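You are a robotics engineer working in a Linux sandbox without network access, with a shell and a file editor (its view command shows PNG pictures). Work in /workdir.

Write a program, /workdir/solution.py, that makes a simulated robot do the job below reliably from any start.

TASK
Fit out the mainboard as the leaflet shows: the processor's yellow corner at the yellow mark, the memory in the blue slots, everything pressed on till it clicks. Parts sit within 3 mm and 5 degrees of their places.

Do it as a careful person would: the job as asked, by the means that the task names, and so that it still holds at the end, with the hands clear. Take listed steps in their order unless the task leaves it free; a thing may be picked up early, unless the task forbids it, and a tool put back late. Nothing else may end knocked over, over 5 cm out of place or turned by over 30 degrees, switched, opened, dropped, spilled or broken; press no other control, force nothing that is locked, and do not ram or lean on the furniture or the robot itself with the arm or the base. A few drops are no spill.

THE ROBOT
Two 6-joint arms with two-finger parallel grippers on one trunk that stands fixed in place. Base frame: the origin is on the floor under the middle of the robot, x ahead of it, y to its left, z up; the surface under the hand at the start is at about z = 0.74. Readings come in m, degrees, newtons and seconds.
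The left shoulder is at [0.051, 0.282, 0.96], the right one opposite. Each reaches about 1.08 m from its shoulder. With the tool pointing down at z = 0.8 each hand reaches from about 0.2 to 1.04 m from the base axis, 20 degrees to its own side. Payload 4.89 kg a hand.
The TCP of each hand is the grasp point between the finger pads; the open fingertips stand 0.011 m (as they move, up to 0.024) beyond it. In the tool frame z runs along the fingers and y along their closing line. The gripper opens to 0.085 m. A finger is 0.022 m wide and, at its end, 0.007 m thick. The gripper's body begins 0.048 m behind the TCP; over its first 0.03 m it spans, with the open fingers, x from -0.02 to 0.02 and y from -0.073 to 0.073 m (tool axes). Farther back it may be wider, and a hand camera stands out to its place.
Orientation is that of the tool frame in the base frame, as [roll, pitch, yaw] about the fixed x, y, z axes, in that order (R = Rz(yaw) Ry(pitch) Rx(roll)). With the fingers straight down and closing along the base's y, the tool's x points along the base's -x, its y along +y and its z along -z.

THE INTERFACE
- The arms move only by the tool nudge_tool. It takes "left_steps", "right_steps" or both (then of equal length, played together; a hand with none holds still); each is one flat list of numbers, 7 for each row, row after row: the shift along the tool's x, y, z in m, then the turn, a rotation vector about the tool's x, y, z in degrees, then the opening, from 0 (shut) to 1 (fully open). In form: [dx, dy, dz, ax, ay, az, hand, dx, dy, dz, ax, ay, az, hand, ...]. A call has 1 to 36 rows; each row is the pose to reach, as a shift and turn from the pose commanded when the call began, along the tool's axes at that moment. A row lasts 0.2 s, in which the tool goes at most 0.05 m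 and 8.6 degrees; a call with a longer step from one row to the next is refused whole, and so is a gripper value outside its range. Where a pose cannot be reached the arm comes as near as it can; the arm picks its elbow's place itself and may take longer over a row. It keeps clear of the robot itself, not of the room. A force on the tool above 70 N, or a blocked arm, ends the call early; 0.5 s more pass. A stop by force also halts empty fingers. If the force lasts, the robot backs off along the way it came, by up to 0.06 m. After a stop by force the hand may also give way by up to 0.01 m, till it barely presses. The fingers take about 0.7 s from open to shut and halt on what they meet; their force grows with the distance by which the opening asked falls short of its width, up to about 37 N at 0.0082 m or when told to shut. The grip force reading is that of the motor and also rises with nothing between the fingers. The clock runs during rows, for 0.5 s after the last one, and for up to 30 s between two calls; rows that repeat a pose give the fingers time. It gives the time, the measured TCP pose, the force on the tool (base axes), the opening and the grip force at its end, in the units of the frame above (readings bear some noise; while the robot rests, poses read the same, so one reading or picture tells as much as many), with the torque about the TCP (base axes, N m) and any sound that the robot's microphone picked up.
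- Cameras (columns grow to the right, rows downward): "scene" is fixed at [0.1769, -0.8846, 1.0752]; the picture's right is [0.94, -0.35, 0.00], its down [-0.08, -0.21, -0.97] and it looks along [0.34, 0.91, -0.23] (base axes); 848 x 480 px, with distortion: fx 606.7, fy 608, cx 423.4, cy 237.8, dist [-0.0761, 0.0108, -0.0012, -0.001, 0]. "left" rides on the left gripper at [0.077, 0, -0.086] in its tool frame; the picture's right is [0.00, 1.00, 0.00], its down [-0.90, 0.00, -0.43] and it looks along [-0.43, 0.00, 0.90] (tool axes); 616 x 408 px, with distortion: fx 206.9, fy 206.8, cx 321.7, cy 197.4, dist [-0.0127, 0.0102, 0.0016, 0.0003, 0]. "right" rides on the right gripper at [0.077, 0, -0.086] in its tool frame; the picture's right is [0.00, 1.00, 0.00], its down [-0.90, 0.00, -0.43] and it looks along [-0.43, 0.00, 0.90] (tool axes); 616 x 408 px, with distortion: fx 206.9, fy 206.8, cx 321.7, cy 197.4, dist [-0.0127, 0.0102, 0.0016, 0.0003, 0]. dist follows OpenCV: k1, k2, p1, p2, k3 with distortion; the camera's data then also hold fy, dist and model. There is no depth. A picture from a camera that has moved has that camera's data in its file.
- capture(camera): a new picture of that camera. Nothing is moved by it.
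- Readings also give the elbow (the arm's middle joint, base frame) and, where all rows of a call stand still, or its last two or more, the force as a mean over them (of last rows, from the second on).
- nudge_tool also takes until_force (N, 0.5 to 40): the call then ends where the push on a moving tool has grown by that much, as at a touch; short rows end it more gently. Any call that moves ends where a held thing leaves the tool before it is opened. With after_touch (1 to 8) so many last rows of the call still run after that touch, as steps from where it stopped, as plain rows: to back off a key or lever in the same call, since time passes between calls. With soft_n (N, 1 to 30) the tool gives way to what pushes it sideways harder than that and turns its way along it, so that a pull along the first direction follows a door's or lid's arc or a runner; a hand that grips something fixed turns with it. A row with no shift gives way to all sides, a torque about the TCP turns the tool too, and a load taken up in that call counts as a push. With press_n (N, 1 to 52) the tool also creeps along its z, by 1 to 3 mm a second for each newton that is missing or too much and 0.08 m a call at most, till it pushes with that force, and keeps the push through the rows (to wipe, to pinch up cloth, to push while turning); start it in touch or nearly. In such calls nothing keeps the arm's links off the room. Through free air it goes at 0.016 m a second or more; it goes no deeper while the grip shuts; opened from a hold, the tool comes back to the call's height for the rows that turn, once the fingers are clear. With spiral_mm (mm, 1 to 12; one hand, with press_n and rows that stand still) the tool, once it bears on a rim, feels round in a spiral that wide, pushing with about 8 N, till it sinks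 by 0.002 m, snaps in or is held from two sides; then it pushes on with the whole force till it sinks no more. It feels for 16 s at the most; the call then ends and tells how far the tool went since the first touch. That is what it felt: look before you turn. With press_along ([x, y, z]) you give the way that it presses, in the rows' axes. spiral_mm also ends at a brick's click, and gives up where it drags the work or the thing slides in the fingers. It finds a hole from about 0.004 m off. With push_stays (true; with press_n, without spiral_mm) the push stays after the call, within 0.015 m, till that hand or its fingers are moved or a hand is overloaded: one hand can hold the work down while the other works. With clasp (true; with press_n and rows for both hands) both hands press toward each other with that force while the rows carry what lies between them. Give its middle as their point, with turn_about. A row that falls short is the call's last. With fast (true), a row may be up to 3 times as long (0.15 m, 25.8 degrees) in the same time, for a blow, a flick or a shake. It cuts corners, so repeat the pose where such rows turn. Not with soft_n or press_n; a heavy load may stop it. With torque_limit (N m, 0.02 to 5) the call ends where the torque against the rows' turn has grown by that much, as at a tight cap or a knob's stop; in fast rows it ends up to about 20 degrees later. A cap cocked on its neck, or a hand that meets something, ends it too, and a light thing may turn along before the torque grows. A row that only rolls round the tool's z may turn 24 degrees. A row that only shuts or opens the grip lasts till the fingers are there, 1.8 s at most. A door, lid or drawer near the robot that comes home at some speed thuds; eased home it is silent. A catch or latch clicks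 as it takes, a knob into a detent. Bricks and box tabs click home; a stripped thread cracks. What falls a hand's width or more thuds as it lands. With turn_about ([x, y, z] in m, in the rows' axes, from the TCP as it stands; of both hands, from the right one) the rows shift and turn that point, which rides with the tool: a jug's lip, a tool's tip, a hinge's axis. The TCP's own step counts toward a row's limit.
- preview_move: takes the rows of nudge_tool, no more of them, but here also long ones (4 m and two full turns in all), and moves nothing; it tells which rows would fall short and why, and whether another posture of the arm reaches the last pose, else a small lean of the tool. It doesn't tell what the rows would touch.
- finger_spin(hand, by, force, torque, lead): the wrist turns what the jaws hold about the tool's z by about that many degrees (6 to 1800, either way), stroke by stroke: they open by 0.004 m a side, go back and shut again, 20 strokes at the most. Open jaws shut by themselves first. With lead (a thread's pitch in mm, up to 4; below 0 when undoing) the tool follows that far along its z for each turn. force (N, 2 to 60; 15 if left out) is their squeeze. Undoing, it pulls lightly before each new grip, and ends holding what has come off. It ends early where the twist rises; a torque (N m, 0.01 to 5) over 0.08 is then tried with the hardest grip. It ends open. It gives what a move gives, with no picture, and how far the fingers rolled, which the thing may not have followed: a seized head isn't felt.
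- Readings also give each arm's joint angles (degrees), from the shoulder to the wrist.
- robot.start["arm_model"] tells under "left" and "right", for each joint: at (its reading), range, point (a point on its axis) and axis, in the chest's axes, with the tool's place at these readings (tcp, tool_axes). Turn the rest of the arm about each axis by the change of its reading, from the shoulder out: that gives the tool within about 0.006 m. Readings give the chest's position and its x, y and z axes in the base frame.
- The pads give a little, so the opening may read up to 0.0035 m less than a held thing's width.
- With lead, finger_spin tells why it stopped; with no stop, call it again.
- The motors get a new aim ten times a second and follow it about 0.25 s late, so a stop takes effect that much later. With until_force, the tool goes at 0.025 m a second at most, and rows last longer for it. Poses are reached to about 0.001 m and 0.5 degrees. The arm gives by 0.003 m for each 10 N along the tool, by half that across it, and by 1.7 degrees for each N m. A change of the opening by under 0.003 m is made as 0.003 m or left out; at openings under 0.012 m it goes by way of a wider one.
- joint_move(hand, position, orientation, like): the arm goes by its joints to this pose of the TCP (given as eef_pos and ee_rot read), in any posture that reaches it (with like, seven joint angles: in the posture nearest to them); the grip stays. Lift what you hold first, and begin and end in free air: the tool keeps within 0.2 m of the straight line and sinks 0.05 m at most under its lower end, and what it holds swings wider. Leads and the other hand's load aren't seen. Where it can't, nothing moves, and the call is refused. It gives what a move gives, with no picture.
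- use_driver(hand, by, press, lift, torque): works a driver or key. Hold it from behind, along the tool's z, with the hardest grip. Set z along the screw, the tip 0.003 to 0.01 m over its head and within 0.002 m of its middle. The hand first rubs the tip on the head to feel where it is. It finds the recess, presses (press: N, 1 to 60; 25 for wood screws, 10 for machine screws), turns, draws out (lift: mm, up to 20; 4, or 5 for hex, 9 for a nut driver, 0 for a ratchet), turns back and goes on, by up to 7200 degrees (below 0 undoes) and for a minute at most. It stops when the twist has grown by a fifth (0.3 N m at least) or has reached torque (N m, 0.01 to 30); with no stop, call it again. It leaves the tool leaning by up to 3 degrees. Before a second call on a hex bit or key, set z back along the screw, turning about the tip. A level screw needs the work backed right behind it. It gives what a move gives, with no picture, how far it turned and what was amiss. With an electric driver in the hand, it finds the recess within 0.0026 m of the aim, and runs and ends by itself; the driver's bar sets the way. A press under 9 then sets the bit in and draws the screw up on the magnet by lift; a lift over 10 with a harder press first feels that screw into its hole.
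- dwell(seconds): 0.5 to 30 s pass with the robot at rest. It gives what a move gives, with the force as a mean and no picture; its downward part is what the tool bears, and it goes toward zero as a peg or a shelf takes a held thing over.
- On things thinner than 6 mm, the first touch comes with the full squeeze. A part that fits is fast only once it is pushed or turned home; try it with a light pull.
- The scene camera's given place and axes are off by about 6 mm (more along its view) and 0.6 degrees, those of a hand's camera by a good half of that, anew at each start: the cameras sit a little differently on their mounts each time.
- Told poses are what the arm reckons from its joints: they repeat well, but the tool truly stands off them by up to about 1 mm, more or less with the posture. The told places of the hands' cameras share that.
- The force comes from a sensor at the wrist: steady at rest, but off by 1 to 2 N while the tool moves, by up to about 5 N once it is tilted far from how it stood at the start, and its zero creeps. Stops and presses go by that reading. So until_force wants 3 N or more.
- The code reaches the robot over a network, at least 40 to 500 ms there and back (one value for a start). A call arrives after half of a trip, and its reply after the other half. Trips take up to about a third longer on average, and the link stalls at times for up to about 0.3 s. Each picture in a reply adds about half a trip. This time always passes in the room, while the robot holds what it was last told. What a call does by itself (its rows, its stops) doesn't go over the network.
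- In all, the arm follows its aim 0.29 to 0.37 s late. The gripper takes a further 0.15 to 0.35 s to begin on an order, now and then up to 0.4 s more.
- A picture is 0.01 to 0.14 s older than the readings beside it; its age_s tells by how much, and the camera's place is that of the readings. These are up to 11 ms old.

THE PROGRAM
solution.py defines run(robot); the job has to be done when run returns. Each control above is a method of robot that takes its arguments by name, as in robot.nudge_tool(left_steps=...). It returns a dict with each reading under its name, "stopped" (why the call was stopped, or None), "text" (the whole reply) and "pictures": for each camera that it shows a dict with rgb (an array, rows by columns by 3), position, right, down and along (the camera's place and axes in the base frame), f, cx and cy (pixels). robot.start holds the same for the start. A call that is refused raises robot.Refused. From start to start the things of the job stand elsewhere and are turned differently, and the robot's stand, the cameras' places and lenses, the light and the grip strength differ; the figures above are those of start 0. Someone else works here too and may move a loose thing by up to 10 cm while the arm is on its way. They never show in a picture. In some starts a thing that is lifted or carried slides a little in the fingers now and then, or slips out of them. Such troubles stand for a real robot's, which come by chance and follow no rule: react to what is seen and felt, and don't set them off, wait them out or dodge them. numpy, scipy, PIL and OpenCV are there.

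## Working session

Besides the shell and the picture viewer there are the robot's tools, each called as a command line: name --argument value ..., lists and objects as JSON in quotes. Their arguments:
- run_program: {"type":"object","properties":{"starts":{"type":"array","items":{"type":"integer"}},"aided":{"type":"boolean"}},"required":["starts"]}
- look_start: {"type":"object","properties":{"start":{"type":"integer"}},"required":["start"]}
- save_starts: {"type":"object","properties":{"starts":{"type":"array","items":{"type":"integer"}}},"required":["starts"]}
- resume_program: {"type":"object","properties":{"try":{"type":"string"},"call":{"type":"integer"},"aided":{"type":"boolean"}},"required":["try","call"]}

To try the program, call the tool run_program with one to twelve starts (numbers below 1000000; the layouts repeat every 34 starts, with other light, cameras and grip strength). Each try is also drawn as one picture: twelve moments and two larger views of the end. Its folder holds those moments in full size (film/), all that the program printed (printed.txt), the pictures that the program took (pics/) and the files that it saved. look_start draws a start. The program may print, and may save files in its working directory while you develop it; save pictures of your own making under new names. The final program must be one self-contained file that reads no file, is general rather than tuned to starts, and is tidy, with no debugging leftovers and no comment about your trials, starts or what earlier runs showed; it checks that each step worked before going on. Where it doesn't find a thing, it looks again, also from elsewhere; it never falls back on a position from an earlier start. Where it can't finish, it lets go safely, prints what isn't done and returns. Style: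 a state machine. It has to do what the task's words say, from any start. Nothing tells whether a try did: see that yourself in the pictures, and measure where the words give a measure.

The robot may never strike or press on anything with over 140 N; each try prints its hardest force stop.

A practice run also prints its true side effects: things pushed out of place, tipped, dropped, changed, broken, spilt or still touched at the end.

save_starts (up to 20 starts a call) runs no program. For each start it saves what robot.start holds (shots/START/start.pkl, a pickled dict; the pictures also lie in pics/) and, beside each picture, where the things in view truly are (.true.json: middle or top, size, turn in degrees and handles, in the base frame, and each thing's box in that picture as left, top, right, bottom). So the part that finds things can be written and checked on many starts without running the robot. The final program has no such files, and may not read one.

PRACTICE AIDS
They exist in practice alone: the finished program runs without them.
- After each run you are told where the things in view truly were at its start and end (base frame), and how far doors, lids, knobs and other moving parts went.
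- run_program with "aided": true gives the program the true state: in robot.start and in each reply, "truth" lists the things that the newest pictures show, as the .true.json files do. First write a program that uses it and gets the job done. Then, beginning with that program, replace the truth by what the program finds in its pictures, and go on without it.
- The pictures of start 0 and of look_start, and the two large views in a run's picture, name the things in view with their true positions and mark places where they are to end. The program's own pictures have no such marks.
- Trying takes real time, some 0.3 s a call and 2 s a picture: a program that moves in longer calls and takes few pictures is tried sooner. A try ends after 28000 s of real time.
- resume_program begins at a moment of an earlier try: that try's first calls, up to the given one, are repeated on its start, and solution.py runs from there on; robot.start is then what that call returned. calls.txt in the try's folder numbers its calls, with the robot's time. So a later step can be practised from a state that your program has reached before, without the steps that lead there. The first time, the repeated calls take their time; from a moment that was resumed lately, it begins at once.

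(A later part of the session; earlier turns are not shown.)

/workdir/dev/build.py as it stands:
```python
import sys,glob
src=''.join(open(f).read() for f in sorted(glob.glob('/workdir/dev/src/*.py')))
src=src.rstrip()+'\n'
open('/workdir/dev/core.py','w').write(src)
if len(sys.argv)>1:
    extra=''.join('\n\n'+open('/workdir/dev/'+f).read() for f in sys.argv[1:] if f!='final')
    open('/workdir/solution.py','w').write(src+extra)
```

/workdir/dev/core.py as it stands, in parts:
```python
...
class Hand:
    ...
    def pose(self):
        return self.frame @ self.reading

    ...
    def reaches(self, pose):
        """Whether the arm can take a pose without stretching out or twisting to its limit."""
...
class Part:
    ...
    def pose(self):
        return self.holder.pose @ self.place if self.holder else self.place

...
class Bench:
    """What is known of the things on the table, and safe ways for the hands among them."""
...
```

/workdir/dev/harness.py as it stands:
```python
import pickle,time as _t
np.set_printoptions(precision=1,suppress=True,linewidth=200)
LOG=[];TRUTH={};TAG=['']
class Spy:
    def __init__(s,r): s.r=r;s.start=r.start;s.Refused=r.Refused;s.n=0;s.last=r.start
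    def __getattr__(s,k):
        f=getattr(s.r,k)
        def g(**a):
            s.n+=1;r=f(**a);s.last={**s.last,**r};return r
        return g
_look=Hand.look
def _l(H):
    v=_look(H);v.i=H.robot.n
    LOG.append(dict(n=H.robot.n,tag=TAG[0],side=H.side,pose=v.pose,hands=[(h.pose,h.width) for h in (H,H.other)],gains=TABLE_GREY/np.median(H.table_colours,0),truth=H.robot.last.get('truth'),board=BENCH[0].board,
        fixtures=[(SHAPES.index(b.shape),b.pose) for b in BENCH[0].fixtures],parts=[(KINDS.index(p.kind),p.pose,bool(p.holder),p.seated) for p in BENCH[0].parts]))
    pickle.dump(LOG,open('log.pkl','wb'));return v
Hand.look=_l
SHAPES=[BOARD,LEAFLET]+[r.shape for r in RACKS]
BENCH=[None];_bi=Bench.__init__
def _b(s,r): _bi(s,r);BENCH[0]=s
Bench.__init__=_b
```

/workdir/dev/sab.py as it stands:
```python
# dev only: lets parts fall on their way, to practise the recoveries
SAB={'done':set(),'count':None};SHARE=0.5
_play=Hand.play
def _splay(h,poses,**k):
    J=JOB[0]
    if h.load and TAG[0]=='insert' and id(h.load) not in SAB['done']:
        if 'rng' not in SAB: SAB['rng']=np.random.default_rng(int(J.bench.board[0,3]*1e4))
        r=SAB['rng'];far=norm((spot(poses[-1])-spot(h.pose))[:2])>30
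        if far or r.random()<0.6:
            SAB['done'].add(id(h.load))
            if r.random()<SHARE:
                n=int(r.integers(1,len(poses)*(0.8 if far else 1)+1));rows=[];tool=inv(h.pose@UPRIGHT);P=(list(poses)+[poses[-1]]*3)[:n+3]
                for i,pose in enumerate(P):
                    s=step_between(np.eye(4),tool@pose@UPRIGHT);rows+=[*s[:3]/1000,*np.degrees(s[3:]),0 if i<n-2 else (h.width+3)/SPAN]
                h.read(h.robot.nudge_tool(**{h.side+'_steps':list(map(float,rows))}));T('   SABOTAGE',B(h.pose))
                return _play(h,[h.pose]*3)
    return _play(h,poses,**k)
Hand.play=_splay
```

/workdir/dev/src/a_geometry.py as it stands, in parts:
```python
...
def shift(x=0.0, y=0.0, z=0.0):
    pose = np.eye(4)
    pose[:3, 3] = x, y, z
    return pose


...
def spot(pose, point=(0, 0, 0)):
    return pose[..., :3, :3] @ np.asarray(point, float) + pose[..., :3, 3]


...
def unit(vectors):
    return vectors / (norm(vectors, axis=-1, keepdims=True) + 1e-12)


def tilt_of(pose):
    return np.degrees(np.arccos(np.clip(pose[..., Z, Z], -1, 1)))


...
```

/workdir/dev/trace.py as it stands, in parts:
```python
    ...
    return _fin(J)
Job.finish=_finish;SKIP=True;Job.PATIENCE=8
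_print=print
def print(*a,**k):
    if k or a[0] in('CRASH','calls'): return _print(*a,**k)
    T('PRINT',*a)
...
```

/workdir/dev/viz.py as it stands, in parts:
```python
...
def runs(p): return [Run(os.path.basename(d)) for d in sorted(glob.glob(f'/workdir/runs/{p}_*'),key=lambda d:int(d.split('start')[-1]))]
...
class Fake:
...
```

```bash
cd /workdir/dev; ls ../runs/020_start127; ./rg 020_start127 62 108 "search|weighed|== " | cut -c1-150 | tail -22;  for s in 85:352:385 108:407:440 108:527:560 127:435:470 127:579:612; do IFS=: read a b c <<<$s; echo "-- $a"; ./rg 020_start$a $b $c | grep -E "stands|fit_in_hand|feel|^[0-9]+ end" | cut -c1-130 | sed -n 3,9p; done
```

```text
calls.txt
film
film.png
log.pkl
pics
printed.txt
solution.py
trace.txt
74 grip r 0.0 -> 37.3
75 draw True [-157.1 -216.6 41.9 y-3.4 t0.1] w37.3
75 plan_route r(w37.3 o45 y0 t0 c0.1+0.0)=>r(w37.3 o45 y0 t0 c0.1+0.0)
75 end [-154.0 -219.5 23.7 y-3.4 t0.5] T [ 0.7 2.9 -0.8] yaw -3.0 tilt 0.0
83 feel r 23 5N -> True [31.8 2.8 28.1 y-0.1 t0.4] w37.3 c 0
84 grip r 38.1 -> 37.5
85 grip r 45.3 -> 45.5
86 end [35.0 -0.0 3.0 y0.0 t0.0] T [-0.1 3.2 -0.1] yaw 0.0 tilt 4.0
87 grip r 0.0 -> 0.0
90 feel r 18 5N -> True [35.3 -0.2 32.4 y44.8 t0.2] w0.0 c 0
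92 refine [35.5 3.2 3.0 y0.1 t0.0] q0.45 moved 3.3 0.1
92 !! Setback('it is 1.4 mm above and 3.3 mm beside its place') ['[-192.2 570.5 240.9 y-0.1 t0.1]', '[34.8 0.4 75.5 y45.3 t0.5]']
92 end [35.0 -0.0 3.0 y0.0 t0.0] T [-0.1 3.2 -0.1] yaw 0.0 tilt 4.0
93 grip r 5.0 -> 6.0
94 end [35.0 -0.0 3.0 y0.0 t0.0] T [-0.1 3.2 -0.1] yaw 0.0 tilt 4.0
100 fit_at [34.7 2.4 4.1 y0.4 t0.1] q0.46 moved 2.7 0.4
100 end [34.7 2.4 4.1 y0.4 t0.1] T [ 0.1 0.8 -1.2] yaw 0.0 tilt 4.0
101 grip r 0.0 -> 0.0
104 feel r 18 5N -> True [35.3 2.7 32.8 y44.9 t0.1] w0.0 c 0
105 rub (array([ 0.3, -2.4]), 1.5) [35.5 -0.2 33.6 y44.9 t0.2] None
106 feel r 8 5N -> True [35.2 -0.0 30.8 y45.0 t0.2] w0.0 c 0
107 feel r 19 28N -> True [36.3 0.6 30.9 y44.9 t0.2] w0.0 c 0
-- 85
367 feel l 45 5N -> False [-138.8 381.9 15.2 y56.6 t0.1] w27.1 c 0
369 end [-137.2 384.9 9.5 y-33.3 t0.1] T [ 0.4 0.7 -0.4] yaw 146.0 tilt 1.0
377 feel l 21 9N -> True [103.3 23.6 40.8 y90.0 t0.5] w13.9 c 0
378 !! Setback('it stands 3.4 mm above its seat') ['[103.5 23.5 47.8 y89.9 t0.4]', '[-192.1 -490.9 240.5 y0.4 t0.2]']
378 end [103.5 27.4 12.6 y0.0 t0.4] T [-0.2 0.1 -2.5] yaw 180.0 tilt 2.0
379 end [103.8 27.4 37.9 y0.0 t0.4] T [ 0.5 0.1 -2.8] yaw 180.0 tilt 2.0
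385 fit_in_hand change [ 1.1 -0. -1.4 0. 2.9 -0. ] q0.49
-- 108
416 feel l 45 5N -> False [60.0 309.2 31.5 y0.2 t0.1] w25.6 c 3
418 end [58.5 309.2 14.3 y0.0 t0.1] T [0.6 0.5 0. ] yaw 0.0 tilt 1.0
424 feel l 28 9N -> True [42.3 90.4 59.8 y0.2 t0.1] w3.6 c 3
425 !! Setback('it stands 9.9 mm above its seat') ['[43.5 90.3 68.6 y0.3 t0.4]', '[-241.0 -389.3 241.8 y-0.1 t0.1]']
425 end [43.0 90.2 21.2 y0.1 t0.4] T [ 0.9 1.3 -0.9] yaw 0.0 tilt 1.0
426 end [42.6 90.4 45.5 y0.1 t0.3] T [ 1.3 1.1 -0.2] yaw 0.0 tilt 1.0
432 fit_in_hand change [ 0.5 0.2 0.5 -0.2 -0.2 -0.1] q0.28
-- 108
541 feel l 45 5N -> False [-88.9 249.2 47.4 y90.4 t0.5] w34.9 c 6
543 end [-83.2 246.5 15.4 y0.0 t0.5] T [ 0.1 -0.2 -6.4] yaw 0.0 tilt 1.0
551 feel l 26 9N -> True [-55.2 34.3 73.1 y90.4 t0.2] w13.0 c 6
552 !! Setback('it stands 7.8 mm above its seat') ['[-56.2 34.5 80.7 y90.5 t0.4]', '[-241.0 -390.3 240.7 y0.0 t0.1]']
552 end [-50.8 31.7 18.5 y0.1 t0.3] T [ 0.8 -0.5 -5.5] yaw 0.0 tilt 0.0
553 end [-50.3 31.7 43.7 y0.1 t0.3] T [ 0.3 -0.5 -6.7] yaw 0.0 tilt 0.0
560 fit_in_hand change [-0.9 0.1 -5.7 -0.3 -0. 0. ] q0.50
-- 127
447 feel r 45 5N -> False [-133.5 -351.2 15.0 y62.7 t0.2] w36.3 c 6
449 end [-134.9 -355.4 10.3 y-27.3 t0.0] T [ 0.5 1.7 -1.1] yaw -27.0 tilt 0.0
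457 feel r 21 9N -> True [104.3 23.6 41.8 y-90.2 t0.4] w14.0 c 6
458 !! Setback('it stands 4.1 mm above its seat') ['[-191.3 571.6 239.7 y-0.1 t0.1]', '[104.4 22.3 49.1 y-90.2 t0.5]']
458 end [104.2 26.5 14.1 y179.8 t0.3] T [-0.3 -0.4 -4. ] yaw 180.0 tilt 2.0
459 end [104.6 26.6 39.2 y179.8 t0.3] T [ 0.3 -0.5 -4.1] yaw 180.0 tilt 2.0
466 fit_in_hand change [ 0.7 0.4 -2.8 -0.1 -1.4 -0.1] q0.57
-- 127
591 feel l 45 5N -> False [-145.1 186.6 20.5 y0.1 t0.1] w24.8 c 5
593 end [-144.7 185.9 12.9 y0.0 t0.2] T [-0.3 0.4 -9.8] yaw 0.0 tilt 2.0
599 feel l 22 9N -> True [-104.1 17.7 50.1 y-0.4 t0.2] w17.9 c 5
600 !! Setback('it stands 10.5 mm above its seat') ['[-104.4 17.7 57.7 y-0.4 t0.2]', '[-193.7 -389.2 240.7 y-0.1 t0.2]']
600 end [-104.1 17.4 20.3 y0.0 t0.2] T [ -0. 1. -10.2] yaw 0.0 tilt 2.0
601 end [-104.0 17.7 45.2 y0.0 t0.2] T [ -0.1 0.7 -10.1] yaw 0.0 tilt 2.0
606 fit_in_hand change [ 0.1 0.4 -8.9 0.1 -1. 0. ] q0.37
```

```bash
cd /workdir/dev; sed -i 's/Job.PATIENCE=8/Job.PATIENCE=5/' trace.py; sed -i 's/SHARE=0.5/SHARE=0.42/' sab.py; python3 build.py harness.py trace.py sab.py
```

```text
(no output)
```

run_program --starts '[130,124,128,131,133,135,132,105]' --aided true

```text
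start 130: the program ran to its end; ended at 2004 s after 1123 calls; force stops 0; side effects: none; picture: runs/021_start130/film.png
truly, at the start (base frame, m): processor middle [0.462, -0.191, 0.756], turned -92.0 degrees; processor heat sink middle [0.67, -0.189, 0.758], turned -84.0 degrees; coin cell middle [0.463, -0.259, 0.756], turned -90.0 degrees; push pin middle [0.573, -0.325, 0.762], turned -90.0 degrees; push pin middle [0.613, -0.325, 0.762], turned -90.0 degrees; push pin middle [0.653, -0.325, 0.762], turned -90.0 degrees; push pin middle [0.693, -0.325, 0.762], turned -90.0 degrees; cooler fan middle [0.819, -0.27, 0.747], turned 19.0 degrees; memory stick middle [0.673, 0.319, 0.76], turned -90.0 degrees; memory stick middle [0.673, 0.283, 0.76], turned -90.0 degrees; memory stick middle [0.673, 0.247, 0.76], turned -90.0 degrees; memory stick middle [0.673, 0.211, 0.76], turned -90.0 degrees; red video card middle [0.524, 0.273, 0.784], turned -90.0 degrees; blue network card middle [0.466, 0.285, 0.784], turned -90.0 degrees; security module middle [0.468, 0.197, 0.757], turned -90.0 degrees; narrow heat sink middle [0.444, 0.041, 0.752], turned 113.0 degrees
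truly, at the end (base frame, m): processor heat sink middle [0.648, 0.01, 0.786], turned -90.0 degrees; coin cell middle [0.513, -0.012, 0.765], turned -92.0 degrees; push pin middle [0.638, -0.039, 0.766], turned -90.0 degrees; push pin middle [0.611, 0.047, 0.778], turned -133.0 degrees; push pin middle [0.686, -0.027, 0.778], turned -124.0 degrees; push pin middle [0.686, 0.048, 0.779], turned -110.0 degrees; cooler fan middle [0.648, 0.01, 0.806], turned -90.0 degrees; memory stick middle [0.655, 0.101, 0.778], turned -90.0 degrees; memory stick middle [0.655, 0.08, 0.778], turned -90.0 degrees; memory stick middle [0.655, -0.081, 0.778], turned -90.0 degrees; memory stick middle [0.655, -0.061, 0.778], turned -90.0 degrees; red video card middle [0.557, 0.058, 0.803], turned -90.0 degrees; blue network card middle [0.515, 0.092, 0.803], turned -90.0 degrees; security module middle [0.509, 0.028, 0.776], turned -90.0 degrees; narrow heat sink middle [0.717, -0.017, 0.774], turned 90.0 degrees; narrow heat sink middle [0.717, 0.037, 0.774], turned -90.0 degrees
calls 1123 time 2004.4

start 124: the program ran to its end; ended at 483 s after 226 calls; force stops 0; side effects: mb cpu is still touched; picture: runs/021_start124/film.png
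truly, at the start (base frame, m): processor middle [0.358, -0.314, 0.755], turned -94.0 degrees; processor heat sink middle [0.458, -0.333, 0.758], turned -171.0 degrees; coin cell middle [0.36, -0.36, 0.756], turned -92.0 degrees; push pin middle [0.473, -0.425, 0.762], turned -90.0 degrees; push pin middle [0.513, -0.425, 0.762], turned -90.0 degrees; push pin middle [0.553, -0.425, 0.762], turned -90.0 degrees; push pin middle [0.593, -0.425, 0.762], turned -90.0 degrees; cooler fan middle [0.559, -0.287, 0.747], turned -170.0 degrees; memory stick middle [0.573, 0.219, 0.76], turned -90.0 degrees; memory stick middle [0.573, 0.183, 0.76], turned -90.0 degrees; memory stick middle [0.573, 0.147, 0.76], turned -90.0 degrees; memory stick middle [0.573, 0.111, 0.76], turned -90.0 degrees; red video card middle [0.424, 0.173, 0.784], turned -90.0 degrees; blue network card middle [0.366, 0.185, 0.784], turned -90.0 degrees; security module middle [0.368, 0.097, 0.757], turned -90.0 degrees; narrow heat sink middle [0.352, -0.131, 0.752], turned 23.0 degrees
truly, at the end (base frame, m): processor middle [0.451, -0.09, 0.901], turned 30.0 degrees; processor heat sink middle [0.458, -0.333, 0.758], turned -171.0 degrees; coin cell middle [0.36, -0.36, 0.756], turned -92.0 degrees; push pin middle [0.473, -0.425, 0.762], turned -90.0 degrees; push pin middle [0.513, -0.425, 0.762], turned -90.0 degrees; push pin middle [0.553, -0.425, 0.762], turned -90.0 degrees; push pin middle [0.593, -0.425, 0.762], turned -90.0 degrees; cooler fan middle [0.559, -0.287, 0.747], turned -170.0 degrees; memory stick middle [0.573, 0.219, 0.76], turned -90.0 degrees; memory stick middle [0.573, 0.183, 0.76], turned -90.0 degrees; memory stick middle [0.573, 0.147, 0.76], turned -90.0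 degrees; memory stick middle [0.573, 0.111, 0.76], turned -90.0 degrees; red video card middle [0.424, 0.173, 0.784], turned -90.0 degrees; blue network card middle [0.366, 0.185, 0.784], turned -90.0 degrees; security module middle [0.368, 0.097, 0.757], turned -90.0 degrees; narrow heat sink middle [0.352, -0.131, 0.752], turned 23.0 degrees
calls 226 time 482.4

start 128: the program ran to its end; ended at 2333 s after 1309 calls; force stops 0; side effects: none; picture: runs/021_start128/film.png
truly, at the start (base frame, m): processor middle [0.412, -0.098, 0.756], turned -96.0 degrees; processor heat sink middle [0.585, -0.11, 0.758], turned 82.0 degrees; coin cell middle [0.413, -0.159, 0.756], turned -90.0 degrees; push pin middle [0.523, -0.225, 0.762], turned -90.0 degrees; push pin middle [0.563, -0.225, 0.762], turned -90.0 degrees; push pin middle [0.603, -0.225, 0.762], turned -90.0 degrees; push pin middle [0.643, -0.225, 0.762], turned -90.0 degrees; cooler fan middle [0.714, -0.1, 0.747], turned -150.0 degrees; memory stick middle [0.623, 0.419, 0.76], turned -90.0 degrees; memory stick middle [0.623, 0.383, 0.76], turned -90.0 degrees; memory stick middle [0.623, 0.347, 0.76], turned -90.0 degrees; memory stick middle [0.623, 0.311, 0.76], turned -90.0 degrees; red video card middle [0.474, 0.373, 0.784], turned -90.0 degrees; blue network card middle [0.416, 0.385, 0.784], turned -90.0 degrees; security module middle [0.418, 0.297, 0.757], turned -90.0 degrees; narrow heat sink middle [0.395, 0.065, 0.752], turned -174.0 degrees
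truly, at the end (base frame, m): processor heat sink middle [0.598, 0.11, 0.786], turned 90.0 degrees; coin cell middle [0.463, 0.088, 0.765], turned -58.0 degrees; push pin middle [0.561, 0.073, 0.779], turned -50.0 degrees; push pin middle [0.561, 0.148, 0.778], turned 12.0 degrees; push pin middle [0.636, 0.073, 0.778], turned 94.0 degrees; push pin middle [0.636, 0.147, 0.78], turned 38.0 degrees; cooler fan middle [0.598, 0.11, 0.806], turned -90.0 degrees; memory stick middle [0.605, 0.2, 0.778], turned -90.0 degrees; memory stick middle [0.605, 0.181, 0.778], turned -90.0 degrees; memory stick middle [0.605, 0.019, 0.778], turned -90.0 degrees; memory stick middle [0.605, 0.038, 0.778], turned -90.0 degrees; red video card middle [0.507, 0.158, 0.803], turned -90.0 degrees; blue network card middle [0.465, 0.192, 0.803], turned -91.0 degrees; security module middle [0.459, 0.128, 0.776], turned -90.0 degrees; narrow heat sink middle [0.667, 0.137, 0.774], turned -90.0 degrees; narrow heat sink middle [0.551, 0.118, 0.786], turned 49.0 degrees
calls 1309 time 2333.1

start 131: the program ran to its end; ended at 2304 s after 1195 calls; force stops 1, the hardest at 75 N; side effects: none; picture: runs/021_start131/film.png
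truly, at the start (base frame, m): processor middle [0.408, -0.254, 0.756], turned -84.0 degrees; processor heat sink middle [0.498, -0.242, 0.758], turned 177.0 degrees; coin cell middle [0.413, -0.309, 0.756], turned -90.0 degrees; push pin middle [0.523, -0.375, 0.762], turned -90.0 degrees; push pin middle [0.563, -0.375, 0.762], turned -90.0 degrees; push pin middle [0.603, -0.375, 0.762], turned -90.0 degrees; push pin middle [0.643, -0.375, 0.762], turned -90.0 degrees; cooler fan middle [0.79, -0.266, 0.747], turned -114.0 degrees; memory stick middle [0.623, 0.269, 0.76], turned -90.0 degrees; memory stick middle [0.623, 0.233, 0.76], turned -90.0 degrees; memory stick middle [0.623, 0.197, 0.76], turned -90.0 degrees; memory stick middle [0.623, 0.161, 0.76], turned -90.0 degrees; red video card middle [0.474, 0.223, 0.784], turned -90.0 degrees; blue network card middle [0.416, 0.235, 0.784], turned -90.0 degrees; security module middle [0.418, 0.147, 0.757], turned -90.0 degrees; narrow heat sink middle [0.642, 0.109, 0.752], turned 2.0 degrees
truly, at the end (base frame, m): processor heat sink middle [0.598, -0.04, 0.786], turned 90.0 degrees; coin cell middle [0.463, -0.062, 0.765], turned 166.0 degrees; push pin middle [0.561, -0.077, 0.779], turned -35.0 degrees; push pin middle [0.56, -0.002, 0.778], turned -21.0 degrees; push pin middle [0.636, -0.077, 0.778], turned -114.0 degrees; push pin middle [0.636, -0.002, 0.779], turned -52.0 degrees; cooler fan middle [0.598, -0.04, 0.806], turned -90.0 degrees; memory stick middle [0.605, 0.051, 0.778], turned -90.0 degrees; memory stick middle [0.605, 0.031, 0.778], turned -90.0 degrees; memory stick middle [0.605, -0.13, 0.778], turned -90.0 degrees; memory stick middle [0.605, -0.11, 0.778], turned -90.0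 degrees; red video card middle [0.507, 0.008, 0.803], turned -90.0 degrees; blue network card middle [0.465, 0.042, 0.803], turned -90.0 degrees; security module middle [0.459, -0.022, 0.776], turned -90.0 degrees; narrow heat sink middle [0.667, -0.067, 0.774], turned 90.0 degrees; narrow heat sink middle [0.667, -0.013, 0.774], turned 90.0 degrees
calls 1195 time 2303.6

start 133: the program ran to its end; ended at 1692 s after 866 calls; force stops 0; side effects: none; picture: runs/021_start133/film.png
truly, at the start (base frame, m): processor middle [0.513, -0.249, 0.756], turned -90.0 degrees; processor heat sink middle [0.864, -0.308, 0.758], turned -161.0 degrees; coin cell middle [0.513, -0.309, 0.756], turned -90.0 degrees; push pin middle [0.623, -0.375, 0.762], turned -90.0 degrees; push pin middle [0.663, -0.375, 0.762], turned -90.0 degrees; push pin middle [0.703, -0.375, 0.762], turned -90.0 degrees; push pin middle [0.743, -0.375, 0.762], turned -90.0 degrees; cooler fan middle [0.52, -0.4, 0.747], turned -105.0 degrees; memory stick middle [0.723, 0.269, 0.76], turned -90.0 degrees; memory stick middle [0.723, 0.233, 0.76], turned -90.0 degrees; memory stick middle [0.723, 0.197, 0.76], turned -90.0 degrees; memory stick middle [0.723, 0.161, 0.76], turned -90.0 degrees; red video card middle [0.574, 0.223, 0.784], turned -90.0 degrees; blue network card middle [0.516, 0.235, 0.784], turned -90.0 degrees; security module middle [0.518, 0.147, 0.757], turned -90.0 degrees; narrow heat sink middle [0.507, 0.075, 0.752], turned 60.0 degrees
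truly, at the end (base frame, m): processor heat sink middle [0.698, -0.04, 0.786], turned -90.0 degrees; coin cell middle [0.563, -0.062, 0.765], turned -95.0 degrees; push pin middle [0.661, -0.077, 0.779], turned -38.0 degrees; push pin middle [0.661, -0.003, 0.778], turned -103.0 degrees; push pin middle [0.736, -0.078, 0.778], turned 153.0 degrees; push pin middle [0.736, -0.002, 0.779], turned -53.0 degrees; cooler fan middle [0.698, -0.04, 0.806], turned -90.0 degrees; memory stick middle [0.705, 0.05, 0.778], turned -90.0 degrees; memory stick middle [0.705, 0.03, 0.778], turned -90.0 degrees; memory stick middle [0.705, -0.132, 0.778], turned -90.0 degrees; memory stick middle [0.705, -0.112, 0.778], turned -90.0 degrees; red video card middle [0.607, 0.008, 0.803], turned -90.0 degrees; blue network card middle [0.565, 0.042, 0.803], turned -90.0 degrees; security module middle [0.559, -0.022, 0.776], turned 90.0 degrees; narrow heat sink middle [0.767, -0.013, 0.774], turned 90.0 degrees; narrow heat sink middle [0.767, -0.067, 0.774], turned 90.0 degrees
calls 866 time 1692.1

start 135: the program ran to its end; ended at 2518 s after 1401 calls; force stops 2, the hardest at 81 N; side effects: none; picture: runs/021_start135/film.png
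truly, at the start (base frame, m): processor middle [0.459, -0.292, 0.756], turned -87.0 degrees; processor heat sink middle [0.56, -0.347, 0.758], turned -173.0 degrees; coin cell middle [0.463, -0.359, 0.756], turned -90.0 degrees; push pin middle [0.573, -0.425, 0.762], turned -90.0 degrees; push pin middle [0.613, -0.425, 0.762], turned -90.0 degrees; push pin middle [0.653, -0.425, 0.762], turned -90.0 degrees; push pin middle [0.693, -0.425, 0.762], turned -90.0 degrees; cooler fan middle [0.816, -0.398, 0.747], turned -35.0 degrees; memory stick middle [0.673, 0.219, 0.76], turned -90.0 degrees; memory stick middle [0.673, 0.183, 0.76], turned -90.0 degrees; memory stick middle [0.673, 0.147, 0.76], turned -90.0 degrees; memory stick middle [0.673, 0.111, 0.76], turned -90.0 degrees; red video card middle [0.524, 0.173, 0.784], turned -90.0 degrees; blue network card middle [0.466, 0.185, 0.784], turned -90.0 degrees; security module middle [0.468, 0.097, 0.757], turned -90.0 degrees; narrow heat sink middle [0.414, 0.112, 0.752], turned -97.0 degrees
truly, at the end (base frame, m): processor heat sink middle [0.648, -0.09, 0.786], turned -90.0 degrees; coin cell middle [0.513, -0.112, 0.765], turned 11.0 degrees; push pin middle [0.611, -0.127, 0.778], turned -38.0 degrees; push pin middle [0.611, -0.053, 0.778], turned 53.0 degrees; push pin middle [0.686, -0.127, 0.778], turned -114.0 degrees; push pin middle [0.685, -0.053, 0.78], turned 111.0 degrees; cooler fan middle [0.648, -0.09, 0.806], turned -90.0 degrees; memory stick middle [0.655, 0.0, 0.779], turned -90.0 degrees; memory stick middle [0.655, -0.02, 0.778], turned -90.0 degrees; memory stick middle [0.655, -0.181, 0.778], turned -90.0 degrees; memory stick middle [0.655, -0.161, 0.778], turned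 -90.0 degrees; red video card middle [0.557, -0.042, 0.803], turned -90.0 degrees; blue network card middle [0.515, -0.008, 0.803], turned -91.0 degrees; security module middle [0.509, -0.072, 0.776], turned -90.0 degrees; narrow heat sink middle [0.717, -0.063, 0.774], turned -90.0 degrees; narrow heat sink middle [0.717, -0.117, 0.774], turned 90.0 degrees
calls 1401 time 2518.2

start 132: the program ran to its end; ended at 2589 s after 1382 calls; force stops 0; side effects: none; picture: runs/021_start132/film.png
truly, at the start (base frame, m): processor middle [0.564, -0.258, 0.756], turned -85.0 degrees; processor heat sink middle [0.691, -0.276, 0.758], turned -124.0 degrees; coin cell middle [0.563, -0.309, 0.756], turned -90.0 degrees; push pin middle [0.673, -0.375, 0.762], turned -90.0 degrees; push pin middle [0.713, -0.375, 0.762], turned -90.0 degrees; push pin middle [0.753, -0.375, 0.762], turned -90.0 degrees; push pin middle [0.793, -0.375, 0.762], turned -90.0 degrees; cooler fan middle [0.877, -0.231, 0.747], turned -120.0 degrees; memory stick middle [0.773, 0.269, 0.76], turned -90.0 degrees; memory stick middle [0.773, 0.233, 0.76], turned -90.0 degrees; memory stick middle [0.773, 0.197, 0.76], turned -90.0 degrees; memory stick middle [0.773, 0.161, 0.76], turned -90.0 degrees; red video card middle [0.624, 0.223, 0.784], turned -90.0 degrees; blue network card middle [0.566, 0.235, 0.784], turned -90.0 degrees; security module middle [0.568, 0.147, 0.757], turned -90.0 degrees; narrow heat sink middle [0.515, -0.01, 0.752], turned 125.0 degrees
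truly, at the end (base frame, m): processor heat sink middle [0.748, -0.04, 0.786], turned -90.0 degrees; coin cell middle [0.613, -0.062, 0.765], turned -104.0 degrees; push pin middle [0.711, -0.077, 0.779], turned 124.0 degrees; push pin middle [0.711, -0.003, 0.778], turned 102.0 degrees; push pin middle [0.786, -0.077, 0.778], turned -126.0 degrees; push pin middle [0.786, -0.002, 0.778], turned -55.0 degrees; cooler fan middle [0.748, -0.04, 0.806], turned -90.0 degrees; memory stick middle [0.755, 0.051, 0.779], turned -90.0 degrees; memory stick middle [0.673, -0.258, 0.742], turned -92.0 degrees; memory stick middle [0.776, 0.029, 0.772], turned 0.0 degrees; memory stick middle [0.755, -0.112, 0.778], turned -90.0 degrees; red video card middle [0.657, 0.008, 0.803], turned -90.0 degrees; blue network card middle [0.615, 0.042, 0.803], turned -90.0 degrees; security module middle [0.609, -0.022, 0.776], turned -90.0 degrees; narrow heat sink middle [0.817, -0.013, 0.774], turned -90.0 degrees; narrow heat sink middle [0.817, -0.067, 0.774], turned 90.0 degrees
calls 1382 time 2588.7

start 105: the program ran to its end; ended at 1892 s after 946 calls; force stops 0; side effects: none; picture: runs/021_start105/film.png
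truly, at the start (base frame, m): processor middle [0.456, -0.148, 0.756], turned -87.0 degrees; processor heat sink middle [0.571, -0.14, 0.758], turned 65.0 degrees; coin cell middle [0.463, -0.209, 0.756], turned -90.0 degrees; push pin middle [0.573, -0.275, 0.762], turned -90.0 degrees; push pin middle [0.613, -0.275, 0.762], turned -90.0 degrees; push pin middle [0.653, -0.275, 0.762], turned -90.0 degrees; push pin middle [0.693, -0.275, 0.762], turned -90.0 degrees; cooler fan middle [0.706, -0.168, 0.747], turned 77.0 degrees; memory stick middle [0.673, 0.369, 0.76], turned -90.0 degrees; memory stick middle [0.673, 0.333, 0.76], turned -90.0 degrees; memory stick middle [0.673, 0.297, 0.76], turned -90.0 degrees; memory stick middle [0.673, 0.261, 0.76], turned -90.0 degrees; red video card middle [0.524, 0.323, 0.784], turned -90.0 degrees; blue network card middle [0.466, 0.335, 0.784], turned -90.0 degrees; security module middle [0.468, 0.247, 0.757], turned -90.0 degrees; narrow heat sink middle [0.441, 0.078, 0.752], turned -36.0 degrees
truly, at the end (base frame, m): processor heat sink middle [0.648, 0.06, 0.786], turned 90.0 degrees; coin cell middle [0.513, 0.038, 0.765], turned -137.0 degrees; push pin middle [0.611, 0.023, 0.779], turned -61.0 degrees; push pin middle [0.611, 0.098, 0.778], turned -121.0 degrees; push pin middle [0.686, 0.023, 0.778], turned -120.0 degrees; push pin middle [0.686, 0.098, 0.779], turned -59.0 degrees; cooler fan middle [0.648, 0.06, 0.806], turned -90.0 degrees; memory stick middle [0.655, 0.151, 0.778], turned -90.0 degrees; memory stick middle [0.655, 0.13, 0.778], turned -90.0 degrees; memory stick middle [0.655, -0.031, 0.778], turned -90.0 degrees; memory stick middle [0.655, -0.011, 0.778], turned -90.0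 degrees; red video card middle [0.557, 0.108, 0.803], turned -90.0 degrees; blue network card middle [0.515, 0.142, 0.803], turned -90.0 degrees; security module middle [0.509, 0.078, 0.776], turned -89.0 degrees; narrow heat sink middle [0.717, 0.033, 0.774], turned 90.0 degrees; narrow heat sink middle [0.717, 0.087, 0.774], turned 90.0 degrees
calls 946 time 1891.5
```

```bash
cd /workdir/dev; python3 st.py 021; ./rg 021_start124 100 226 "search|weighed|== " | cut -c1-170 | head -48
```

```text
021_start105 946 cpu61:lpi(slip)lFpMiu sink154:lpi(stands)Miu squ315:lpi(slip)lpi21 mem409:lpi(slip)lFpR(slid)lpMHMi21 mem581:lpi(slip)lpi21 sec620:lpi(slip)lFpi21 coi710:lpi(slip)lFpR(slid)lFpiu22
021_start124 226 cpu61:lFpMi(slip)lFpLlpMH(short)(short)(short)(short)(short)SKIP!L(short)L(short)
021_start128 1309 pin119:lpi(slip)lFpMi21 pin209:lpi(slip)lFpMi21 pin296:lpi(slip)lFpMLlpMiu22 nar497:lp(stuck)lp(slip)lp(slip)lp(slip)lpMi(slip)lFpSKIP! mem679:lpi(slip)lFpM(slip)lFpMHMi21 mem834:lpi(slip)lFpR(slid)lFpR(slid)lpMHMi21 coi1070:lpi(slip)lFpiu22 vid1189:lpi(slip)lFpMHMi14
021_start130 1123 sink92:lpi(slip)lFpMiu pin187:lpi(slip)lFpMi21 pin297:lpi(slip)lpi21 pin337:lpi(slip)lFpMi(stands)Miu(noclick)lFp(closed)lFpR(slid)lFpR(slid)SKIP! fan695:lpi(slip)lpi28 squ746:lpi(slip)lFpi21 nar847:lpi(slip)lpi28
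021_start131 1195 cpu62:lpi(slip)lFp(noway)lp(noway)lp(noway)lpMiu sink173:lpi(slip)lpiu pin246:lpi(slip)lFpMi21 pin335:lpi(slip)lFpMHMi21 pin439:lpi(slip)lpi21 nar531:lpi(slip)lpi21 nar573:lpi(slip)lpi21 mem612:lpi(slip)lFpR(slid)lpLlpMH(slip)lFpMHMi21 mem819:lpi(slip)lFpMHMi21 coi989:lpi(slip)lFpiu(noclick)lu(noclick)lu(beside)lp(closed)lp(closed)SKIP! net1145:l(Setback('stopped in row 4 (right hand): the force on the )lpi9
021_start132 1382 cpu61:lpi(slip)lFp(closed)lp(closed)lp(closed)lpMiu(beside)lu pin246:lpi(slip)lpi21 pin317:lpi(slip)lFpMiu22 pin408:lpi(slip)lFpLlpMi21 fan511:lp(gone)lFpi21 squ593:lpMi(slip)lFpMi21 nar706:lpi(slip)lpi21 mem746:lpi(stands)Mi21 mem791:lpi(slip)lFpR(slid)lpR(slid)lFpR(slid)lpR(slid)lFpR(slid)SKIP! mem986:lpi(stands)Mi(stands)Mi(stands)Mi(stands)Mi(stands)Mi(stands)SKIP!L vid1271:lp(slip)lFpMHMi9
021_start133 866 pin150:lpi(slip)lFpMiu22 pin246:lpi(slip)lpi21 squ328:lpi(slip)lpi21 nar369:lp(gone)lFpi21 mem519:lpi(slip)lFpMHMi21 sec650:lpi(slip)lFpLlpMHMi14 net811:lpi(short)Mi9
021_start135 1401 cpu61:lpi(slip)lFpiu pin176:lpi(slip)lFpLlpMi28 pin381:lpi(slip)lFpMiu22 squ615:lpi(slip)lFpi21 nar692:lpi(slip)lpi21 mem756:lpi(slip)lpi21 mem800:lpi(slip)lpi28 sec891:lpi(slip)lFpLlpLlpLlFpMHMi21 coi1100:lpi(slip)lFpiu(noclick)lu(noclick)lu(beside)lp(closed)lp(closed)SKIP! net1258:l(Setback('stopped in row 4 (right hand): the force on the )lpi9 vid1285:lpi(slip)lFpMHMi9
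106 fit_at [-156.2 -223.2 -7.0 y-3.7 t27.1] q0.61 moved 0.4 0.6
106 end [-156.2 -223.2 -7.0 y-3.7 t27.1] T [ 1. -0.1 -0.9] yaw -4.0 tilt 26.0
106 plan_route r(w37.5 o60 y86 t27 c2.1+0.4)=>r(w37.5 o46 y90 t0 c0.8+0.4)
108 refine [-156.5 -223.4 -7.1 y-3.6 t27.1] q0.56 moved 0.4 0.0
109 feel r 45 5N -> False [-155.5 -228.0 11.6 y86.3 t27.1] w59.2 c 0
110 grip r 0.0 -> 37.5
111 draw True [-156.1 -227.6 41.8 y86.3 t27.1] w37.5
111 end [-157.1 -222.9 23.1 y-3.6 t27.1] T [ 1.9 -0.4 -1. ] yaw -4.0 tilt 26.0
117 fit_in_hand change [ 0.4 -0.3 0.7 -0.5 1.7 0.1] q0.44
117 plan_route r(w37.5 o46 y90 t2 c0.9+0.0)=>r(w37.5 o46 y90 t2 c0.9+0.0)
117 end [-64.8 -0.2 103.0 y-35.0 t1.5] T [ 0. -1.4 -1.1] yaw -35.0 tilt 2.0
118 SABOTAGE [29.4 3.3 66.7 y87.7 t1.5]
119 !! Setback('it slipped out of the fingers') ['[-92.3 569.4 238.8 y0.0 t0.2]', '[29.2 3.4 66.7 y87.7 t1.6]']
119 end [28.5 -0.2 48.5 y-2.1 t0.4] T [-58.3 -36.4 -38.7] yaw 184.0 tilt 172.0
120 grip r 5.0 -> 6.0
121 end [28.5 -0.2 3.2 y-2.1 t0.4] T [-58.3 -36.4 6.7] yaw 184.0 tilt 172.0
127 fit_at [27.4 -0.2 11.3 y1.0 t35.0] q0.02 moved 8.0 35.4
127 end [28.5 -0.2 3.2 y-2.1 t0.4] T [-58.3 -36.4 6.7] yaw 184.0 tilt 172.0
165 fit_at [-30.3 -36.6 14.4 y-85.4 t179.9] q0.39 moved 0.9 6.4
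165 end [-30.3 -36.6 14.4 y-85.4 t179.9] T [ 0.4 0. -0.1] yaw 184.0 tilt 172.0
165 plan_route NONE
165 plan_fetch r(w37.5 o59 y4 t0 c0.0+3.3)
167 refine [-30.6 -36.3 14.4 y-85.7 t179.9] q0.22 moved 0.4 0.0
171 feel r 51 5N -> False [-30.1 -36.9 32.5 y3.9 t0.3] w60.0 c 0
172 grip r 0.0 -> 37.5
173 draw True [-31.2 -36.6 61.8 y4.1 t0.1] w37.5
173 end [-31.8 -34.8 40.5 y16.5 t179.9] T [-0. -1.7 -0.2] yaw 183.0 tilt 172.0
177 feel r 50 5N -> True [117.1 -173.9 7.6 y1.8 t0.2] w37.5 c 0
178 grip r 38.3 -> 38.5
179 grip r 51.5 -> 51.2
180 end [116.5 -171.9 -13.7 y21.8 t179.5] 
186 fit_at [116.7 -173.3 -15.5 y-167.1 t180.0] q0.53 moved 2.3 1.3
186 end [116.7 -173.3 -15.5 y-167.1 t180.0] 
186 plan_route r(w37.5 o42 y-89 t60 c11.3+9.3)->r(w37.5 o52 y45 t45 c6.1+9.3)
189 refine [116.4 -173.2 -15.4 y-55.8 t180.0] q0.40 moved 0.4 0.0
190 feel r 51 5N -> False [116.2 -184.2 0.1 y-89.5 t60.4] w41.5 c 0
191 grip r 0.0 -> 37.5
192 draw True [116.3 -182.9 29.3 y-89.5 t60.5] w37.5
192 end [116.3 -172.4 13.5 y-129.4 t180.0] T [ 0.6 0.6 -1.2] yaw 181.0 tilt 180.0
199 fit_in_hand change [ 0.8 -0.1 0. -0.2 -0.3 -0. ] q0.41
199 plan_route -->r(w37.5 o50 y30 t60 c7.4+0.0) taker l(w37.5 o50 y120 t60 c9.1+0.0)
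199 end [-65.6 -0.9 104.3 y144.4 t119.4] T [-0.3 -0.2 -1.1] yaw -35.0 tilt 120.0
203 refine [-62.3 -1.1 139.2 y120.1 t59.4] q0.57 moved 0.4 0.0
205 feel l 45 5N -> False [-48.9 6.5 147.8 y120.1 t59.4] w49.3 c 0
206 grip l 0.0 -> 37.5
207 grip r 49.5 -> 49.3
209 feel r 90 20N -> True [-108.0 -27.1 159.3 y30.5 t59.9] w49.3 c 0
211 !! Setback('the arm fell short of its aim') ['[-50.1 6.7 148.0 y120.0 t59.5]', '[-106.8 -69.8 187.0 y26.7 t52.9]']
```

```bash
cd /workdir/dev; ./rg 021_start124 209 226 "search|weighed|== " | cut -c1-150 | head -20; grep -E "^ *(208|209|210|211|212|213|214)\b" ../runs/021_start124/calls.txt | cut -c1-60,400-; grep -E "^ *209 " ../runs/021_start124/trace.txt; head -c 600 ../runs/021_start124/calls.txt; ls ../runs/021_start124/film
```

```text
209 feel r 90 20N -> True [-108.0 -27.1 159.3 y30.5 t59.9] w49.3 c 0
211 !! Setback('the arm fell short of its aim') ['[-50.1 6.7 148.0 y120.0 t59.5]', '[-106.8 -69.8 187.0 y26.7 t52.9]']
211 end [-64.0 -1.0 139.7 y120.1 t59.4] T [ 0.5 -0.5 -0.7] yaw 121.0 tilt 60.0
212 grip r 49.5 -> 49.3
214 !! Setback('the arm fell short of its aim') ['[-49.9 6.8 148.0 y120.1 t59.5]', '[-106.7 -69.6 186.7 y26.7 t52.8]']
214 end [-63.8 -0.9 139.7 y120.2 t59.4] T [ 0.3 -0.6 -0.7] yaw 120.0 tilt 60.0
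215 grip r 49.5 -> 49.3
217 !! Setback('the arm fell short of its aim') ['[-49.9 6.8 148.0 y120.1 t59.5]', '[-106.7 -69.6 186.7 y26.7 t52.8]']
217 end [-63.8 -0.9 139.7 y120.2 t59.4] T [ 0.3 -0.6 -0.7] yaw 120.0 tilt 60.0
218 grip r 49.5 -> 49.3
220 !! Setback('the arm fell short of its aim') ['[-49.9 6.8 148.0 y120.1 t59.5]', '[-106.7 -69.6 186.7 y26.7 t52.8]']
220 end [-63.8 -0.9 139.7 y120.2 t59.4] T [ 0.3 -0.6 -0.7] yaw 120.0 tilt 60.0
221 grip r 49.5 -> 49.3
223 !! Setback('the arm fell short of its aim') ['[-49.9 6.7 148.0 y120.1 t59.5]', '[-106.7 -69.6 186.7 y26.7 t52.8]']
223 end [-63.8 -1.0 139.7 y120.2 t59.4] T [ 0.3 -0.5 -0.7] yaw 120.0 tilt 60.0
223 SKIP
224 !! Setback('the arm fell short of its aim') ['[-49.9 6.8 148.0 y120.1 t59.5]', '[-106.7 -69.6 186.7 y26.7 t52.8]']
224 end [-63.8 -0.9 139.7 y120.2 t59.4] T [ 0.3 -0.6 -0.7] yaw 120.0 tilt 60.0
226 !! Setback('the arm fell short of its aim') ['[-49.9 6.8 148.0 y120.1 t59.5]', '[-106.7 -69.6 186.7 y26.7 t52.8]']
226 end [-63.8 -0.9 139.7 y120.2 t59.4] T [ 0.3 -0.6 -0.7] yaw 120.0 tilt 60.0
208 458.7 s nudge_tool
209 460.1 s nudge_tool
210 461.9 s nudge_tool
211 463.5 s nudge_tool
212 464.9 s nudge_tool
213 466.1 s nudge_tool
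214 467.4 s nudge_tool
 209    460    feel r 90 20N -> True [-108.0 -27.1 159.3 y30.5 t59.9] F[ 3.   1.5 -0.7] w49.3 clicks 0
1 1.2 s nudge_tool
2 3.0 s nudge_tool
3 5.6 s nudge_tool
4 7.8 s nudge_tool
5 8.2 s capture
6 8.8 s capture
7 17.9 s nudge_tool
8 21.6 s nudge_tool
9 23.6 s nudge_tool
10 23.9 s capture
11 27.8 s nudge_tool
12 28.1 s capture
13 31.7 s nudge_tool
14 32.1 s capture
15 35.7 s nudge_tool
16 36.0 s capture
17 39.7 s nudge_tool
18 40.0 s capture
19 43.1 s nudge_tool
20 43.5 s capture
21 46.0 s nudge_tool
22 50.8 s nudge_tool
23 54.6 s nudge_tool
24 56.4 s nudge_tool
25 56.8 s capture
26 60.4 s nudge_tool
27 60.8 s capture
28 64.4 s nudge_tool
29 64.8 s capture
30 68.4 s nudge_tool
31 68.7 s capture
00_0s.png
01_32s.png
02_55s.png
03_81s.png
04_99s.png
05_152s.png
06_179s.png
07_224s.png
08_268s.png
09_341s.png
10_402s.png
11_483s.png
```

View /workdir/runs/021_start124/film.png

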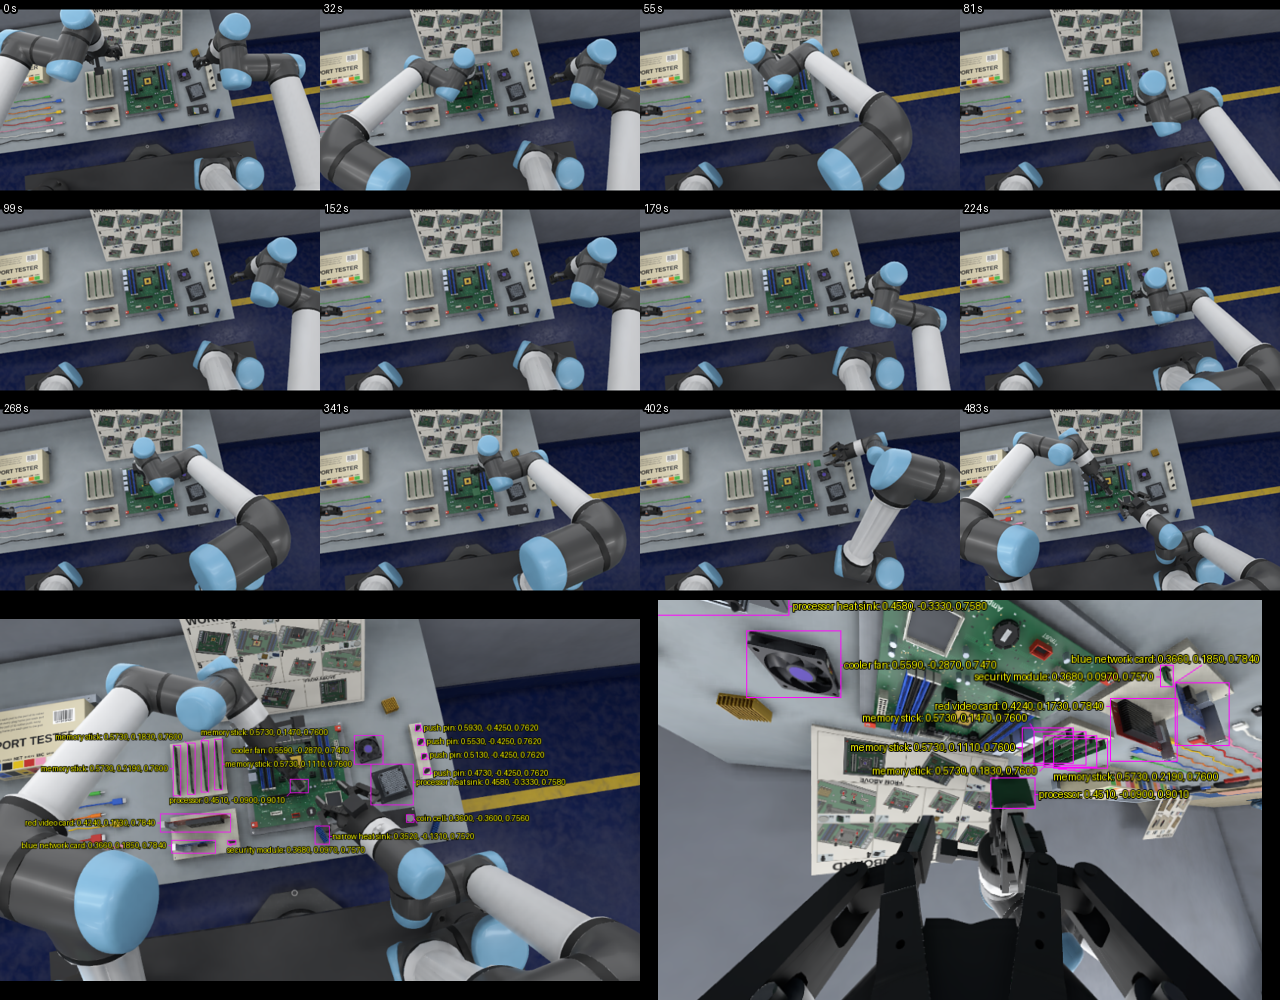

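```bash
cd /workdir/dev; ./py <<'EOF'
print(Fake.start['arm_model']['right']['range'])
B=Bench(Fake)
def st(h,pose):
    wrist = spot(pose, (0, 0, h.TOOL_LENGTH)) - h.shoulder
    radius = np.hypot(wrist[X], wrist[Y])
    heading = np.arctan2(wrist[Y], wrist[X]) + h.outward * np.arcsin(h.WRIST_OFFSET / radius)
    lateral = np.array([-np.sin(heading), np.cos(heading), 0]);link = unit(np.cross(lateral, pose[:3, Z]))
    v=wrist - lateral * (wrist @ lateral) - h.WRIST_LINK * link
    return np.array([radius,norm(v),v[2],np.degrees(heading),lateral@pose[:3,Z],tilt_of(pose)])
R=Run('021_start124');l=R.e[R.ids[-1]][1];print(l['side'],l['n']);p=l['hands'][1][0];h=B.hands[1]
print(spot(inv(l['board'])@p))
for d in (0,20,37,60,90): print(d,spot(inv(l['board'])@p@shift(z=d)),st(h,p@shift(z=d)),h.reaches(p@shift(z=d)))
A=[]
for R in runs('020')+runs('021')+runs('018'):
    for i in R.ids:
        l=R.e[i][1];h=B.hands[l['side']=='right'];A.append(st(h,l['hands'][0][0]));A.append(st(h.other,l['hands'][1][0]))
A=np.unique(np.array(A).round(),axis=0);print(A[np.argsort(A[:,1])[:12]]);print(A[np.argsort(A[:,0])[:8]])
EOF
```

```text
[[-170.0, 170.0], [-95.0, 112.0], [0.0, 0.0], [2.0, 164.0], [-66.0, 273.0], [-170.0, 170.0], [-175.0, 175.0]]
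left 203
[-79.14 -10.7  139.87]
0 [-79.14 -10.7  139.87] [288.44 205.88 -23.59  20.25  -0.15  59.8 ] True
20 [-94.07 -19.42 149.93] [272.01 186.22 -13.48  19.52  -0.16  59.8 ] True
37 [-106.75  -26.83  158.48] [258.13 169.62  -4.88  18.8   -0.17  59.8 ] True
60 [-123.92  -36.85  170.05] [239.51 147.43   6.79  17.66  -0.19  59.8 ] True
90 [-146.31  -49.93  185.14] [215.56 119.36  22.06  15.75  -0.22  59.8 ] False
[[299. 182.  63.   6.   0.  16.]
 [298. 194.  94. -32.  -0.  27.]
 [313. 194.  42.   6.   0.  22.]
 [288. 206. -24.  20.  -0.  60.]
 [320. 213.  95.  21.   0.  14.]
 [311. 218. 122.  -6.  -0.   0.]
 [321. 228. 124.  -3.   0.   0.]
 [321. 228. 125.  -3.  -0.   0.]
 [332. 243. -66.   5.   0.  47.]
 [354. 254. 112.   4.   0.   0.]
 [352. 258. 125. -10.  -0.   0.]
 [366. 258.  92.  -9.  -0.  15.]]
[[288. 206. -24.  20.  -0.  60.]
 [298. 194.  94. -32.  -0.  27.]
 [299. 182.  63.   6.   0.  16.]
 [311. 218. 122.  -6.  -0.   0.]
 [313. 194.  42.   6.   0.  22.]
 [319. 295. 227. -23.  -0.   0.]
 [320. 213.  95.  21.   0.  14.]
 [320. 297. 227. -23.  -0.   0.]]
```

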